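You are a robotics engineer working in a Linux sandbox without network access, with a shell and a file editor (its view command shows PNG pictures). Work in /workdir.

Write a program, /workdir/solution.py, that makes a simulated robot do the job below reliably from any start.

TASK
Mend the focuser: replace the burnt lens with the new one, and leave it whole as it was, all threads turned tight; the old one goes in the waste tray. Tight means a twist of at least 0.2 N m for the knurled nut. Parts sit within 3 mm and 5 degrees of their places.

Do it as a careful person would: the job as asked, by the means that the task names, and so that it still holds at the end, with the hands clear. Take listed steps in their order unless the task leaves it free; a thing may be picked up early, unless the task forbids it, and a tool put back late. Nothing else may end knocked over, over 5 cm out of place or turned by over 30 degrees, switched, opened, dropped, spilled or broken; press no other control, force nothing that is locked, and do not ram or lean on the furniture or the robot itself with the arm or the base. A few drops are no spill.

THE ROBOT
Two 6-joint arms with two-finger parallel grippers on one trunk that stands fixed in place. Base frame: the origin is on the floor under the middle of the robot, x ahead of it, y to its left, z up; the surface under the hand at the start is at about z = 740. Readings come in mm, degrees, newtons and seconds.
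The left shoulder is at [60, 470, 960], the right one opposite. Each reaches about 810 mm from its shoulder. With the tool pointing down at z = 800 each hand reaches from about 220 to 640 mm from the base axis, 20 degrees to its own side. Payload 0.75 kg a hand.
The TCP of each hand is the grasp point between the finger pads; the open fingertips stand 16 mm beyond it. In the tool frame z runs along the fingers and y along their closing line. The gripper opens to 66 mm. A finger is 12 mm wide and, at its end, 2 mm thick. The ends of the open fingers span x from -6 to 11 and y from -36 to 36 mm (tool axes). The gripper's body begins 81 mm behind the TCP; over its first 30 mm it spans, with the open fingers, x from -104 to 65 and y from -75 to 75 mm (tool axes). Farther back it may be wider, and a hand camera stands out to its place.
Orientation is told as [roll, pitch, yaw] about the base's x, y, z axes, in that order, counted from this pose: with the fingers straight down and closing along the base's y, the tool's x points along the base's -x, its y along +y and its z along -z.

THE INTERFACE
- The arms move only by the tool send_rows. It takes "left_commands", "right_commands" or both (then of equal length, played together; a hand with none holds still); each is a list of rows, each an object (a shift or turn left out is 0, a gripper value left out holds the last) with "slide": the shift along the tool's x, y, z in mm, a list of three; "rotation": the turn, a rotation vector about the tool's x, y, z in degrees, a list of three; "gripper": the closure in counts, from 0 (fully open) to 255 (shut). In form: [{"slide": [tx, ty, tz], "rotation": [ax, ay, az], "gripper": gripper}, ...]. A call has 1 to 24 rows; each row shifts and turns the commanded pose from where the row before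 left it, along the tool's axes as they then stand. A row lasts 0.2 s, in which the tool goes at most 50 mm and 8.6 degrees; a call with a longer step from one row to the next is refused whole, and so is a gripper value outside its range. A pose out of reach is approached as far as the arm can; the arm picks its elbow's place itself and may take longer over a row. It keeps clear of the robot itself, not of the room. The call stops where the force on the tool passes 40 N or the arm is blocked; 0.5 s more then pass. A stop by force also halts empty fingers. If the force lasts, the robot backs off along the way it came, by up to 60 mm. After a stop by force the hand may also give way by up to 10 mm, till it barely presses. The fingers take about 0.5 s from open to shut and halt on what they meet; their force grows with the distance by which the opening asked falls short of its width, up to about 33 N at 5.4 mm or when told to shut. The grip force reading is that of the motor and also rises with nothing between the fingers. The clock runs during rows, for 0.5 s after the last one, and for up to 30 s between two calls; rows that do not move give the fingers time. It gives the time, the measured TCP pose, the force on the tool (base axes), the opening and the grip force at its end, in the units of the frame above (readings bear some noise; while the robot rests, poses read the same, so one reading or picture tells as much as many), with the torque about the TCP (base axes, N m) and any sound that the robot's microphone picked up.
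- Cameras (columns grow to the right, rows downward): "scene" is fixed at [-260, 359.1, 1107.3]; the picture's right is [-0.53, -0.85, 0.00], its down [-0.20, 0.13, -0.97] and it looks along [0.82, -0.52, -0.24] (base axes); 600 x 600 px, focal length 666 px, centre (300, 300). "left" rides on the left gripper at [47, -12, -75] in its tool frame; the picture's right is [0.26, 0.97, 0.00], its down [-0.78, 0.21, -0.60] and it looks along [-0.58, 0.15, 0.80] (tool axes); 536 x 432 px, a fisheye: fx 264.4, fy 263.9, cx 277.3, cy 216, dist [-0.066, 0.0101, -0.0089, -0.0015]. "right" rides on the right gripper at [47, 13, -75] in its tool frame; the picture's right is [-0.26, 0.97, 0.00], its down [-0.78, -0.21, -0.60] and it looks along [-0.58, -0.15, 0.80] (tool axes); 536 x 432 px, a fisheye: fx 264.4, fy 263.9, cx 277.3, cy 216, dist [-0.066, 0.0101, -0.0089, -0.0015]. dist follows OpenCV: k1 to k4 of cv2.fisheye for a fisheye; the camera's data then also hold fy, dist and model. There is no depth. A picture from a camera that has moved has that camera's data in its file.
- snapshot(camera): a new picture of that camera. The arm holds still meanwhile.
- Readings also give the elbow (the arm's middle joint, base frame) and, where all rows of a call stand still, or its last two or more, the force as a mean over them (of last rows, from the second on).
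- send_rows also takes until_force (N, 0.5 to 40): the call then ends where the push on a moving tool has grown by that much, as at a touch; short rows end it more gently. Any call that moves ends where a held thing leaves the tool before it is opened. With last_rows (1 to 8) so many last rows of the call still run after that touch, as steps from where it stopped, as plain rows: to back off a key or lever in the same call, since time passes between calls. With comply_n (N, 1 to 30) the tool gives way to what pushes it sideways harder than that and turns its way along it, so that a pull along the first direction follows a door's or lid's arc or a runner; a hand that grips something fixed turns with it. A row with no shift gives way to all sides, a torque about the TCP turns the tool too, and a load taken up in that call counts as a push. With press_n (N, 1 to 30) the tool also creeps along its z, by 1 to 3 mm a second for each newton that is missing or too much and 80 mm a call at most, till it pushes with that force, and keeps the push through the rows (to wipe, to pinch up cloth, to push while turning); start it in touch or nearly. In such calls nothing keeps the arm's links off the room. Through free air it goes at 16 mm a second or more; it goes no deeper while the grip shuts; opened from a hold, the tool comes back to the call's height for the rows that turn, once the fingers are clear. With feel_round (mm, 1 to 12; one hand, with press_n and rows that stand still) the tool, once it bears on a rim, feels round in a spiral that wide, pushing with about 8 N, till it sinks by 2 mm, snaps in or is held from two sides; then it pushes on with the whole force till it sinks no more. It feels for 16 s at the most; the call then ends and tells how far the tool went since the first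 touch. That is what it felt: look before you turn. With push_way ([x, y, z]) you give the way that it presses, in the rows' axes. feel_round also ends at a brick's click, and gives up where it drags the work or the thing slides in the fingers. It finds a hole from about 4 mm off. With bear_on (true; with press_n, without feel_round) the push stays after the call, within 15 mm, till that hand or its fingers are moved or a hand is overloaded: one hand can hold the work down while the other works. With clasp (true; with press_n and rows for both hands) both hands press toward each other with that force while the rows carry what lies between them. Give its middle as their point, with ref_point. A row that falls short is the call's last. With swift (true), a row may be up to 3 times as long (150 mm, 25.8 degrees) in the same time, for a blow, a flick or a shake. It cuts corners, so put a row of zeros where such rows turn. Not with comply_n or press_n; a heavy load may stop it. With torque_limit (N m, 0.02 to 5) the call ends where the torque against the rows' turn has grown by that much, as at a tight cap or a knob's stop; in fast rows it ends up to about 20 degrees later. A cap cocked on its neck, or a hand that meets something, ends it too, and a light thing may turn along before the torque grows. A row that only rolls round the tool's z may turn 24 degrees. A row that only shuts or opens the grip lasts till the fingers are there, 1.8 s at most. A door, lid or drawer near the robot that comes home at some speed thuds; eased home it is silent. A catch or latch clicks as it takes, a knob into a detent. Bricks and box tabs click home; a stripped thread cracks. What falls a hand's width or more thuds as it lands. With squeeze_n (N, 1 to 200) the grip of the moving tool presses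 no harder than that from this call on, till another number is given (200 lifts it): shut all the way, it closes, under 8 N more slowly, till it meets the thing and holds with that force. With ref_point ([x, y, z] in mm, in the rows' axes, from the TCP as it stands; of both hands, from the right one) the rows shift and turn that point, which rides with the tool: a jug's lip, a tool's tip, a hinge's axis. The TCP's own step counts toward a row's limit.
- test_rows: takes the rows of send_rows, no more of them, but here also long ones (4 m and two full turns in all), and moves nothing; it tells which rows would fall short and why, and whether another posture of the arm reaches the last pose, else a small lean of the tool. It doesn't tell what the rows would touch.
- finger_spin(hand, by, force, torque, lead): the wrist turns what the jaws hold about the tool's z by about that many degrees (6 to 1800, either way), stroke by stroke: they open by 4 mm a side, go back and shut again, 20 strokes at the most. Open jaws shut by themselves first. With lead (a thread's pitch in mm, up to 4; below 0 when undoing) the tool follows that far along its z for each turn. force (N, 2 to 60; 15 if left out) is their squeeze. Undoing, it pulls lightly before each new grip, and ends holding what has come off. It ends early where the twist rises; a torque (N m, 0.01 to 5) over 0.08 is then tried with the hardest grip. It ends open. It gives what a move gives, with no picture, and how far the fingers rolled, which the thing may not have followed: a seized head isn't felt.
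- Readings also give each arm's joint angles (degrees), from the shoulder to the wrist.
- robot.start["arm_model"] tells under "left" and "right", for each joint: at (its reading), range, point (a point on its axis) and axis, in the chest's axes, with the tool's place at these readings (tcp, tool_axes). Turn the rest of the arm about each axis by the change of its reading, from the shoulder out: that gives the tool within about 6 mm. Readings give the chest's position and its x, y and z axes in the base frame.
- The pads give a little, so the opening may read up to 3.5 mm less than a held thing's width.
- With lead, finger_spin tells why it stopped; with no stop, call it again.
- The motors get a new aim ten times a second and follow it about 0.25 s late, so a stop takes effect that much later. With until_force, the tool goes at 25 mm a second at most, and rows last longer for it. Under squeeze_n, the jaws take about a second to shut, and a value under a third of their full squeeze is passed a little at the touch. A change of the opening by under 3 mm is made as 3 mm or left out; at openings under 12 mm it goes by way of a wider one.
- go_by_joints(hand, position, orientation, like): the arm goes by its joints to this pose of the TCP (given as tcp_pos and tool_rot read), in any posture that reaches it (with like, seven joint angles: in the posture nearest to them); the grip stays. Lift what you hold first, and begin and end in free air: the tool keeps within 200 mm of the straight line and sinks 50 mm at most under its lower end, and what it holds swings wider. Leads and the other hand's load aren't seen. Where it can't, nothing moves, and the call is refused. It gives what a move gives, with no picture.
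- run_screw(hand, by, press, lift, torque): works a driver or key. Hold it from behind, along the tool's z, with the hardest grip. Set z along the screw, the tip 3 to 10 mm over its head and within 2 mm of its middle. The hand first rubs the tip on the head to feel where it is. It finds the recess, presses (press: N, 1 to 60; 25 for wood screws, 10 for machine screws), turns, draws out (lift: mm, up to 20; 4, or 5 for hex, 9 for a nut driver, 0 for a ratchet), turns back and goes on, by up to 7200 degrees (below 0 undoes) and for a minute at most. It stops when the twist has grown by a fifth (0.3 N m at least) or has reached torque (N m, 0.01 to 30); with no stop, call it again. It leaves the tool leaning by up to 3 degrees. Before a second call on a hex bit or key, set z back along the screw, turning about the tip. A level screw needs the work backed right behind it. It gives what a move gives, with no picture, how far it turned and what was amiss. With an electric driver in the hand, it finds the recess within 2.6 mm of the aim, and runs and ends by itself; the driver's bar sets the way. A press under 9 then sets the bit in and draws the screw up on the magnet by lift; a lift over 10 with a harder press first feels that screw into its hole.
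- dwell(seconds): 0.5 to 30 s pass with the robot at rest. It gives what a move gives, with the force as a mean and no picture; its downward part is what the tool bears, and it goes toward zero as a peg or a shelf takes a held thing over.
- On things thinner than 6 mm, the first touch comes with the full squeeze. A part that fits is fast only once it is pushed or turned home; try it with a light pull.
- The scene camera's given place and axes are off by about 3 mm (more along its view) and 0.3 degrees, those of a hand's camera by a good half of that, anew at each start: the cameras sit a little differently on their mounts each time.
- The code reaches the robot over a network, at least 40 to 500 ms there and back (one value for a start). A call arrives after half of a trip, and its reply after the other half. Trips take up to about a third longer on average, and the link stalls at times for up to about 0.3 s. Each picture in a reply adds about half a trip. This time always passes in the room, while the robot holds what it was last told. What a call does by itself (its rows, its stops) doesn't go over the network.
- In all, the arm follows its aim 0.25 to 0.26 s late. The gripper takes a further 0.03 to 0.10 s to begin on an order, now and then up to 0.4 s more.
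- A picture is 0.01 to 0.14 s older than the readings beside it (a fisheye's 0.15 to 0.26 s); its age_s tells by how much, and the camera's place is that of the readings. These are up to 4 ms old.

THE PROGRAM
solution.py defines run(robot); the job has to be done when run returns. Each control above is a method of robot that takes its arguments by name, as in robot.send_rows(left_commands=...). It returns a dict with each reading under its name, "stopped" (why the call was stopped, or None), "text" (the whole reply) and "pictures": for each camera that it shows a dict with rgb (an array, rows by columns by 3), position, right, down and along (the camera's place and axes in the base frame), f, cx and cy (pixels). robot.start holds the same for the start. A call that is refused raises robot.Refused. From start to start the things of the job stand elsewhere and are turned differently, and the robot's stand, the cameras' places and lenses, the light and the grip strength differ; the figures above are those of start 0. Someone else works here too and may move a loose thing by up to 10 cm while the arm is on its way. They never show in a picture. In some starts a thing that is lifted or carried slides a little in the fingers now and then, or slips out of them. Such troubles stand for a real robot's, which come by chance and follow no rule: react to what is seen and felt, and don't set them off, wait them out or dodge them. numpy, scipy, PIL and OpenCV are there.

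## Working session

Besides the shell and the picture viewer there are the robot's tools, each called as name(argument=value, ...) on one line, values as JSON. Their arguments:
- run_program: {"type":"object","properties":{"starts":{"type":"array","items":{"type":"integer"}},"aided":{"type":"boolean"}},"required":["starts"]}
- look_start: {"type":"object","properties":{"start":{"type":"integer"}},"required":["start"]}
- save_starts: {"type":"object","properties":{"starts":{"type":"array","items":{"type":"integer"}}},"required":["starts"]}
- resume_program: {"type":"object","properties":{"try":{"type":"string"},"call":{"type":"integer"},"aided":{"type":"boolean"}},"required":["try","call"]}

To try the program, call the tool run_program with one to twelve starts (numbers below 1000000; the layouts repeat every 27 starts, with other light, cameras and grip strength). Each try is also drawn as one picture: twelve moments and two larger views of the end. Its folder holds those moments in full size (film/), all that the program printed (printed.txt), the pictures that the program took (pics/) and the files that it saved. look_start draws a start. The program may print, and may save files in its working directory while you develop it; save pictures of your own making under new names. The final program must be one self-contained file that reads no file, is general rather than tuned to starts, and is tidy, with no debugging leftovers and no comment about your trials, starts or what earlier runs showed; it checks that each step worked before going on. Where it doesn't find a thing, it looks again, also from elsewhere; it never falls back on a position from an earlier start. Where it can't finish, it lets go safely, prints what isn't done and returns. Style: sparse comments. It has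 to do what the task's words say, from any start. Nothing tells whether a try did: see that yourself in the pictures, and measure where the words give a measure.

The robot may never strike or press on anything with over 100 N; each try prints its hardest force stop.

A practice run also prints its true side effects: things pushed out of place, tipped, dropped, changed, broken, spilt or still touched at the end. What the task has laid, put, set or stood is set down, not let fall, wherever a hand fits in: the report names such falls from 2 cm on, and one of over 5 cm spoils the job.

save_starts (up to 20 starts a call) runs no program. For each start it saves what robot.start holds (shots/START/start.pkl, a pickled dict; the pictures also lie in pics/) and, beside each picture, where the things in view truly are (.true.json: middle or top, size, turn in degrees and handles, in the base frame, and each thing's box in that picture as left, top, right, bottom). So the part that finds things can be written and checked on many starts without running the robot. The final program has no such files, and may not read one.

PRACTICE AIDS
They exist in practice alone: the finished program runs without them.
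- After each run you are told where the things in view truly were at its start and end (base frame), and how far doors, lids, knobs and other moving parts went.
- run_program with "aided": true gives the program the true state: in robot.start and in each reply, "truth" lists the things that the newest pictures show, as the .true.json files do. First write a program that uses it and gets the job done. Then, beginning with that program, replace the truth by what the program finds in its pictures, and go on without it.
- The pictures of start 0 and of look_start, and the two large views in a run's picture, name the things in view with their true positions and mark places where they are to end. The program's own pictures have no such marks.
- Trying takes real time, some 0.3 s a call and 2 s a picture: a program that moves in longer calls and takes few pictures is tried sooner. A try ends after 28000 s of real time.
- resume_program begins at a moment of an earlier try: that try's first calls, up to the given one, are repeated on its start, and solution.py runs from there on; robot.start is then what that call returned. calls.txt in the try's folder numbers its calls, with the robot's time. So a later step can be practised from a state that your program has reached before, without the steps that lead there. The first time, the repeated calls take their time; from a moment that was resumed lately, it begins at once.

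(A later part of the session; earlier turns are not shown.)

run_program(starts=[1,3,9,15,16,17], aided=true)

```text
start 1: the program ran to its end; ended at 63 s after 42 calls; force stops 0; side effects: none; picture: runs/045_start1/film.png
truly, at the start (base frame, mm): service stand middle [525.0, -254.0, 807.0], turned -55.0 degrees; collimator middle [529.0, -253.0, 776.0], turned -55.0 degrees; spacer block middle [527.0, -253.0, 795.0], turned -55.0 degrees; lens middle [585.0, -302.0, 748.0], turned -68.0 degrees; cover glass middle [522.0, -254.0, 830.0], turned -55.0 degrees; nozzle plate middle [519.0, -255.0, 853.0], turned -55.0 degrees; knurled nut middle [492.0, -217.0, 854.0], turned -55.0 degrees; knurled nut middle [544.0, -293.0, 859.0], turned -55.0 degrees; burnt lens middle [524.0, -254.0, 814.0], turned -55.0 degrees; waste tray top [410.0, -64.0, 744.0], turned -178.0 degrees; waste tray middle [410.0, -64.0, 755.0], turned -178.0 degrees; cylinder barrel middle [245.0, 240.0, 765.0], turned -81.0 degrees
truly, at the end (base frame, mm): service stand middle [481.0, -213.0, 805.0], turned -54.0 degrees; collimator middle [484.0, -214.0, 774.0], turned -54.0 degrees; spacer block middle [482.0, -213.0, 793.0], turned -54.0 degrees; lens middle [569.0, -280.0, 748.0], turned -64.0 degrees; cover glass middle [479.0, -211.0, 828.0], turned -54.0 degrees; nozzle plate middle [477.0, -210.0, 851.0], turned -54.0 degrees; knurled nut middle [451.0, -173.0, 851.0], turned -54.0 degrees; knurled nut middle [504.0, -248.0, 859.0], turned -54.0 degrees; burnt lens middle [481.0, -212.0, 812.0], turned -54.0 degrees; waste tray top [409.0, -57.0, 744.0], turned -175.0 degrees; waste tray middle [409.0, -57.0, 755.0], turned -175.0 degrees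; cylinder barrel middle [245.0, 240.0, 765.0], turned -81.0 degrees; leaflet middle [771.0, -39.0, 873.0], turned -87.0 degrees
begin S533,-252 y-55 z11 t[3 7] L[ 70 14 -16] y-12 top16 t0
0 71,14,-16 y-12
S532,-253 y-55 z11 t[3 7] L[ 70 14 -16] y-12 top16 t0
draw True [ -9   1 -15] 47.4 lens moved [3 0 0] S510,-232 y-54 z8 t[2 6] L[102 22 -15] y-12 top16 t0
draw True [  3  -8 -10] 47.4 lens moved [-16  21   0] S487,-216 y-54 z8 t[3 5] L[101 28 -17] y-9 top16 t0
end S486,-215 y-54 z8 t[5 2] L[101 29 -18] y-9 top16 t0

start 3: the program crashed; ended at 65 s after 39 calls; force stops 0; side effects: none; picture: runs/045_start3/film.png
truly, at the start (base frame, mm): service stand middle [493.0, -136.0, 804.0], turned -16.0 degrees; collimator middle [491.0, -140.0, 773.0], turned -16.0 degrees; spacer block middle [492.0, -138.0, 792.0], turned -16.0 degrees; lens middle [515.0, -236.0, 748.0], turned -59.0 degrees; cover glass middle [493.0, -133.0, 827.0], turned -16.0 degrees; nozzle plate middle [494.0, -130.0, 850.0], turned -16.0 degrees; knurled nut middle [450.0, -116.0, 854.0], turned -16.0 degrees; knurled nut middle [539.0, -142.0, 854.0], turned -16.0 degrees; burnt lens middle [493.0, -135.0, 811.0], turned -16.0 degrees; waste tray top [572.0, 118.0, 744.0], turned -39.0 degrees; waste tray middle [572.0, 118.0, 755.0], turned -39.0 degrees; cylinder barrel middle [295.0, 390.0, 765.0], turned -81.0 degrees
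truly, at the end (base frame, mm): service stand middle [481.0, -108.0, 797.0], turned -19.0 degrees; collimator middle [481.0, -108.0, 766.0], turned -19.0 degrees; spacer block middle [481.0, -108.0, 785.0], turned -19.0 degrees; lens middle [515.0, -236.0, 748.0], turned -59.0 degrees; cover glass middle [481.0, -108.0, 820.0], turned -19.0 degrees; nozzle plate middle [481.0, -108.0, 843.0], turned -19.0 degrees; knurled nut middle [437.0, -93.0, 847.0], turned -19.0 degrees; knurled nut middle [524.0, -123.0, 847.0], turned -19.0 degrees; burnt lens middle [481.0, -108.0, 804.0], turned -19.0 degrees; waste tray top [572.0, 118.0, 744.0], turned -39.0 degrees; waste tray middle [572.0, 118.0, 755.0], turned -39.0 degrees; cylinder barrel middle [295.0, 390.0, 765.0], turned -81.0 degrees; leaflet middle [835.0, 156.0, 873.0], turned -99.0 degrees
begin S490,-144 y-15 z8 t[ 0 -8] L[ 49 -81 -19] y-43 top16 t0
0 49,-81,-19 y-43
S490,-144 y-15 z8 t[ 0 -8] L[ 49 -81 -19] y-43 top16 t0
draw True [ -8 -15 -10] 47.2 lens moved [0 0 0] S482,-116 y-18 z8 t[ 0 -9] L[ 69 -103 -23] y-40 top16 t0
draw False [-6 -6 -7] 47.2 lens moved [0 0 0] S481,-108 y-19 z8 t[ 0 -9] L[ 74 -109 -25] y-39 top16 t0
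Traceback (most recent call last):
  File "solution.py", line 17, in run
    if free: draw_away(j,h)
             ~~~~~~~~~^^^^^
  File "/workdir/tmp/common.py", line 191, in draw_away
    h.relax(); h.relax(); h.grip(66); h.move(raised(h.pose,45),step=10,still=2); print('end',rel())
                                      ~~~~~~^^^^^^^^^^^^^^^^^^^^^^^^^^^^^^^^^^^
  File "/workdir/dev/hand.py", line 116, in move
    if qs is None: raise Trouble('a place is out of reach')
                   ^^^^^^^^^^^^^^^^^^^^^^^^^^^^^^^^^^^^^^^^
hand.Trouble: a place is out of reach

start 9: the program crashed; ended at 94 s after 45 calls; force stops 0; side effects: none; picture: runs/045_start9/film.png
truly, at the start (base frame, mm): service stand middle [465.0, -44.0, 797.0], turned -138.0 degrees; collimator middle [465.0, -44.0, 766.0], turned -138.0 degrees; spacer block middle [465.0, -44.0, 785.0], turned -138.0 degrees; lens middle [383.0, -102.0, 751.0], turned -96.0 degrees; cover glass middle [466.0, -44.0, 820.0], turned -138.0 degrees; nozzle plate middle [466.0, -44.0, 844.0], turned -138.0 degrees; knurled nut middle [500.0, -13.0, 847.0], turned -138.0 degrees; knurled nut middle [432.0, -75.0, 848.0], turned -138.0 degrees; burnt lens middle [466.0, -44.0, 804.0], turned -138.0 degrees; waste tray top [501.0, 202.0, 744.0], turned -20.0 degrees; waste tray middle [501.0, 202.0, 755.0], turned -20.0 degrees
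truly, at the end (base frame, mm): service stand middle [507.0, -21.0, 797.0], turned -138.0 degrees; collimator middle [507.0, -21.0, 766.0], turned -138.0 degrees; spacer block middle [507.0, -21.0, 785.0], turned -138.0 degrees; lens middle [393.0, -103.0, 748.0], turned -94.0 degrees; cover glass middle [507.0, -21.0, 820.0], turned -138.0 degrees; nozzle plate middle [507.0, -21.0, 843.0], turned -138.0 degrees; knurled nut middle [541.0, 9.0, 847.0], turned -138.0 degrees; knurled nut middle [472.0, -52.0, 847.0], turned -138.0 degrees; burnt lens middle [507.0, -21.0, 804.0], turned -138.0 degrees; waste tray top [501.0, 202.0, 744.0], turned -20.0 degrees; waste tray middle [501.0, 202.0, 755.0], turned -20.0 degrees; cylinder barrel middle [245.0, 490.0, 765.0], turned -81.0 degrees; leaflet middle [816.0, 33.0, 873.0], turned -89.0 degrees
begin S465,-44 y-137 z0 t[ 1 -1] L[100 -12  2] y41 top23 t5
1 101,-14,3 y41 | 101,-12,11 y51
S473,-48 y-139 z0 t[0 0] L[101 -12 11] y51 top38 t13
draw True [-22 -20  -9] 47.3 lens moved [ 4  2 -3] S491,-34 y-139 z0 t[0 0] L[119 -12  7] y46 top33 t10
draw False [-18 -16  -9] 47.3 lens moved [  4   2 -10] S506,-21 y-138 z0 t[0 0] L[139 -15  1] y44 top16 t0
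Traceback (most recent call last):
  File "solution.py", line 17, in run
    if free: draw_away(j,h)
             ~~~~~~~~~^^^^^
  File "/workdir/tmp/common.py", line 191, in draw_away
    h.relax(); h.relax(); h.grip(66); h.move(raised(h.pose,45),step=10,still=2); print('end',rel())
                                      ~~~~~~^^^^^^^^^^^^^^^^^^^^^^^^^^^^^^^^^^^
  File "/workdir/dev/hand.py", line 116, in move
    if qs is None: raise Trouble('a place is out of reach')
                   ^^^^^^^^^^^^^^^^^^^^^^^^^^^^^^^^^^^^^^^^
hand.Trouble: a place is out of reach

start 15: the program ran to its end; ended at 364 s after 52 calls; force stops 0; side effects: none; picture: runs/045_start15/film.png
truly, at the start (base frame, mm): service stand middle [496.0, -287.0, 797.0], turned -86.0 degrees; collimator middle [497.0, -287.0, 766.0], turned -86.0 degrees; spacer block middle [496.0, -287.0, 785.0], turned -86.0 degrees; lens middle [566.0, -350.0, 751.0], turned -75.0 degrees; cover glass middle [496.0, -287.0, 820.0], turned -86.0 degrees; nozzle plate middle [496.0, -287.0, 844.0], turned -86.0 degrees; knurled nut middle [492.0, -241.0, 847.0], turned -86.0 degrees; knurled nut middle [499.0, -333.0, 847.0], turned -86.0 degrees; burnt lens middle [496.0, -287.0, 804.0], turned -86.0 degrees; waste tray top [569.0, 13.0, 744.0], turned -95.0 degrees; cylinder barrel middle [345.0, 240.0, 765.0], turned -81.0 degrees; waste tray middle [569.0, 13.0, 755.0], turned -95.0 degrees
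truly, at the end (base frame, mm): service stand middle [458.0, -249.0, 803.0], turned -84.0 degrees; collimator middle [461.0, -249.0, 772.0], turned -84.0 degrees; spacer block middle [459.0, -249.0, 791.0], turned -84.0 degrees; lens middle [534.0, -318.0, 748.0], turned -95.0 degrees; cover glass middle [457.0, -248.0, 826.0], turned -84.0 degrees; nozzle plate middle [455.0, -247.0, 849.0], turned -84.0 degrees; knurled nut middle [450.0, -202.0, 851.0], turned -84.0 degrees; knurled nut middle [460.0, -293.0, 854.0], turned -84.0 degrees; burnt lens middle [458.0, -248.0, 810.0], turned -84.0 degrees; waste tray top [569.0, 13.0, 744.0], turned -95.0 degrees; waste tray middle [569.0, 13.0, 755.0], turned -95.0 degrees; cylinder barrel middle [345.0, 240.0, 765.0], turned -81.0 degrees; leaflet middle [842.0, -161.0, 873.0], turned -71.0 degrees
begin S497,-287 y-86 z0 t[0 1] L[68 65 2] y11 top24 t6
10 69,65,3 y8 | 74,64,2 y-9 | 74,65,2 y-9 | 74,64,-4 y-8 | 75,63,-12 y-10
S501,-284 y-83 z6 t[2 4] L[ 75 63 -12] y-10 top16 t0
draw True [-10  -3 -18] 47.7 lens moved [-19  18   0] S481,-266 y-83 z6 t[2 4] L[ 75 64 -13] y-9 top16 t0
draw True [14 -8 -3] 47.7 lens moved [-39  31   0] S463,-251 y-84 z6 t[2 4] L[ 75 63 -13] y-10 top17 t0
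end S462,-250 y-84 z6 t[2 4] L[ 75 64 -13] y-10 top16 t0

start 16: the program ran to its end; ended at 1987 s after 151 calls; force stops 4, the hardest at 57 N; side effects: lh nozzle is still touched; picture: runs/045_start16/film.png
truly, at the start (base frame, mm): service stand middle [427.0, -105.0, 797.0], turned -12.0 degrees; collimator middle [427.0, -105.0, 766.0], turned -12.0 degrees; spacer block middle [427.0, -105.0, 785.0], turned -12.0 degrees; lens middle [522.0, -95.0, 749.0], turned -58.0 degrees; cover glass middle [427.0, -105.0, 820.0], turned -12.0 degrees; nozzle plate middle [427.0, -105.0, 843.0], turned -12.0 degrees; knurled nut middle [382.0, -96.0, 847.0], turned -12.0 degrees; knurled nut middle [472.0, -114.0, 847.0], turned -12.0 degrees; burnt lens middle [427.0, -105.0, 804.0], turned -12.0 degrees; waste tray top [521.0, 115.0, 744.0], turned 125.0 degrees; waste tray middle [521.0, 115.0, 755.0], turned 125.0 degrees; cylinder barrel middle [245.0, 390.0, 765.0], turned -81.0 degrees
truly, at the end (base frame, mm): service stand middle [410.0, -101.0, 798.0], turned 4.0 degrees; collimator middle [410.0, -100.0, 767.0], turned 3.0 degrees; spacer block middle [410.0, -101.0, 786.0], turned 3.0 degrees; lens middle [488.0, -37.0, 752.0], turned -32.0 degrees; cover glass middle [410.0, -101.0, 821.0], turned 3.0 degrees; nozzle plate middle [410.0, -101.0, 844.0], turned 3.0 degrees; knurled nut middle [364.0, -104.0, 848.0], turned 5.0 degrees; knurled nut middle [456.0, -99.0, 848.0], turned 5.0 degrees; burnt lens middle [410.0, -101.0, 805.0], turned 3.0 degrees; waste tray top [521.0, 115.0, 744.0], turned 125.0 degrees; waste tray middle [521.0, 115.0, 755.0], turned 125.0 degrees; cylinder barrel middle [245.0, 390.0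, 765.0], turned -81.0 degrees; leaflet middle [794.0, -49.0, 873.0], turned -88.0 degrees
begin S427,-105 y-11 z0 t[0 0] L[91 29 1] y-46 top19 t3
tap (30, 0, 0) True [ 1  1 -8] [2 1 1] STOP48 S426,-105 y-9 z0 t[0 0] L[91 29 2] y-48 top22 t5
after S426,-105 y-10 z0 t[0 0] L[91 29 1] y-47 top20 t3
tap (30, 0, 0) True [ 4 -1 -1] [ 7  6 -1] STOP57 S425,-105 y-8 z0 t[0 0] L[91 30 1] y-47 top21 t4
after S425,-105 y-8 z0 t[0 0] L[91 30 0] y-47 top20 t3
tap (30, 0, 0) True [ 2  0 -3] [1 1 0] STOP53 S423,-104 y-5 z0 t[0 0] L[91 30 2] y-48 top21 t4
after S424,-104 y-6 z0 t[0 0] L[90 29 1] y-47 top20 t3
tap (330, 0, 0) True [ 2  0 -2] [-9 -3  5] STOP40 S420,-104 y-2 z1 t[0 1] L[92 30 2] y-49 top22 t6
after S420,-104 y-2 z0 t[0 0] L[91 29 1] y-50 top20 t3
tap (330, 0, 0) True [ 1 -1 -2] [-2  0  4]  S419,-103 y-1 z2 t[1 1] L[92 29 -1] y-49 top21 t6
after S418,-103 y-1 z0 t[0 0] L[91 30 3] y-50 top22 t5
59 91,30,2 y-50 | 91,30,1 y-51 | 91,30,1 y-51 | 91,30,1 y-51 | 91,30,1 y-51 | 92,32,1 y-49 | 83,39,1 y-38 | 79,47,2 y-30 | 79,53,2 y-29 | 80,57,2 y-30 | 79,61,2 y-29 | 80,59,2 y-32 | 81,60,2 y-33 | 81,59,2 y-33 | 81,59,2 y-33 | 81,58,2 y-34 | 81,58,2 y-34 | 81,58,2 y-34 | 82,58,3 y-35 | 82,58,2 y-36
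S410,-100 y3 z1 t[0 1] L[82 58 2] y-35 top25 t5

start 17: the program ran to its end; ended at 1965 s after 155 calls; force stops 4, the hardest at 40 N; side effects: lh nozzle is still touched; picture: runs/045_start17/film.png
truly, at the start (base frame, mm): service stand middle [517.0, -183.0, 797.0], turned -23.0 degrees; collimator middle [517.0, -183.0, 766.0], turned -23.0 degrees; spacer block middle [517.0, -183.0, 785.0], turned -23.0 degrees; lens middle [607.0, -190.0, 750.0], turned -68.0 degrees; cover glass middle [516.0, -183.0, 820.0], turned -23.0 degrees; nozzle plate middle [516.0, -183.0, 844.0], turned -23.0 degrees; knurled nut middle [474.0, -165.0, 847.0], turned -23.0 degrees; knurled nut middle [559.0, -201.0, 847.0], turned -23.0 degrees; burnt lens middle [516.0, -183.0, 804.0], turned -23.0 degrees; waste tray top [510.0, 180.0, 744.0], turned -90.0 degrees; cylinder barrel middle [245.0, 240.0, 765.0], turned -81.0 degrees; waste tray middle [510.0, 180.0, 755.0], turned -90.0 degrees
truly, at the end (base frame, mm): service stand middle [516.0, -182.0, 798.0], turned -6.0 degrees; collimator middle [517.0, -182.0, 767.0], turned -6.0 degrees; spacer block middle [517.0, -182.0, 786.0], turned -6.0 degrees; lens middle [604.0, -132.0, 752.0], turned -41.0 degrees; cover glass middle [517.0, -183.0, 821.0], turned -6.0 degrees; nozzle plate middle [517.0, -183.0, 844.0], turned -6.0 degrees; knurled nut middle [471.0, -179.0, 848.0], turned -4.0 degrees; knurled nut middle [562.0, -188.0, 848.0], turned -3.0 degrees; burnt lens middle [517.0, -182.0, 805.0], turned -6.0 degrees; waste tray top [510.0, 180.0, 744.0], turned -90.0 degrees; leaflet middle [831.0, -129.0, 873.0], turned -84.0 degrees; cylinder barrel middle [245.0,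 240.0, 765.0], turned -81.0 degrees; waste tray middle [510.0, 180.0, 755.0], turned -90.0 degrees
begin S517,-183 y-23 z0 t[0 0] L[86 29 1] y-44 top21 t5
tap (15, 10, 0) True [-1 -2  0] [ 1  0 -1] STOP40 S522,-184 y-21 z1 t[1 0] L[88 31 0] y-46 top21 t6
after S521,-185 y-20 z0 t[ 0 -1] L[88 33 2] y-46 top22 t5
tap (15, 10, 0) True [-1 -1  0] [-1  0 12]  S522,-184 y-19 z0 t[0 0] L[89 32 1] y-46 top21 t5
after S523,-184 y-19 z0 t[0 0] L[88 32 2] y-47 top22 t5
tap (30, 10, 0) True [ 2 -2  0] [4 2 0] STOP40 S524,-184 y-18 z1 t[0 0] L[89 33 0] y-46 top21 t6
after S525,-184 y-17 z0 t[0 0] L[89 31 1] y-47 top22 t5
tap (30, 10, 0) True [0 0 0] [-6 -2  0] STOP40 S526,-185 y-15 z1 t[1 0] L[89 33 0] y-47 top21 t6
after S527,-185 y-15 z0 t[0 0] L[89 31 2] y-48 top22 t5
tap (30, 10, 0) True [ 0 -2  2] [-2 -1  0] STOP40 S525,-183 y-10 z2 t[0 2] L[90 31 -1] y-49 top23 t5
after S525,-183 y-10 z2 t[0 2] L[89 32 -1] y-49 top23 t5
59 89,34,1 y-49 | 82,45,3 y-33 | 80,49,2 y-29 | 80,55,2 y-31 | 80,59,3 y-31 | 80,60,2 y-32 | 80,59,2 y-33 | 81,59,2 y-32 | 81,59,2 y-33 | 81,58,1 y-33 | 82,58,2 y-34 | 83,58,2 y-35 | 82,58,2 y-35 | 82,58,2 y-35 | 82,58,2 y-35 | 82,58,2 y-35 | 81,58,2 y-35 | 81,58,2 y-34 | 81,58,2 y-34 | 81,58,2 y-34
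S517,-181 y-6 z1 t[0 1] L[81 58 2] y-34 top25 t5
```

```bash
cd /workdir; ls; ls dev tmp tools; wc -l dev/*.py tmp/common.py; cat solution.py | head -50
```

```text
dev
old
pics
runs
shots
solution.py
start0
tmp
tools
dev:
__pycache__
dbg.py
hand.py
job.py
kin.py
models.py
seek.py
vis.py

tmp:
__pycache__
a.png
b0.png
b1.png
b15.png
b17.png
b2.png
b21.png
b25.png
b9.png
common.py
crop.png
d1
d2
fits.pkl
free0.png
free1.png
free10.png
free11.png
free12.png
free13.png
free14.png
free15.png
free16.png
free17.png
free18.png
free19.png
free2.png
free20.png
free21.png
free22.png
free23.png
free24.png
free25.png
free26.png
free3.png
free4.png
free5.png
free6.png
free7.png
free8.png
free9.png
in0.pkl
in1.pkl
in2.pkl
in3.pkl
in4.pkl
in5.pkl
j_005_start20.png
j_005_start4.png
notes.txt
nut10.pkl
nut11.pkl
nut12.pkl
nut13.pkl
nut14.pkl
nut9.pkl
off.pkl
off.py
scene0.png
scene1.png
scene2.png
state.pkl
t.py
wedge1.py
wedge2.py

tools:
band.py
calls.py
crop.py
det.py
err.py
fing0.py
fing1.py
fits.py
flat.py
geo.py
grip.py
j.py
lag.py
lay.py
m.py
mont.py
n.sh
out.sh
plan.py
plot.py
reach.py
rect.py
rows.py
sheet.py
sum.py
wedge.py
   32 dev/dbg.py
  195 dev/hand.py
  550 dev/job.py
   31 dev/kin.py
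   85 dev/models.py
   70 dev/seek.py
  189 dev/vis.py
  193 tmp/common.py
 1345 total
import sys;sys.path[:0]=['/workdir/dev','/workdir/tmp']
from common import *
def run(robot):
  try:
    n=layout(robot); j,h=begin(robot)
    if n in (16,17):
        for k in range(5):
            tap(j,h,50); dwell(j,1)
            if tilt(stand_truth())>1.1: break
    hold(j,h); line=[]
    for k in range(60):
        t,free=short()
        if k%3==0 or free: line.append(t)
        if free: break
        dwell(j,30)
    print(k,' | '.join(line)); dwell(j,10); print(rel())
    if free: draw_away(j,h)
  finally: dump()
```

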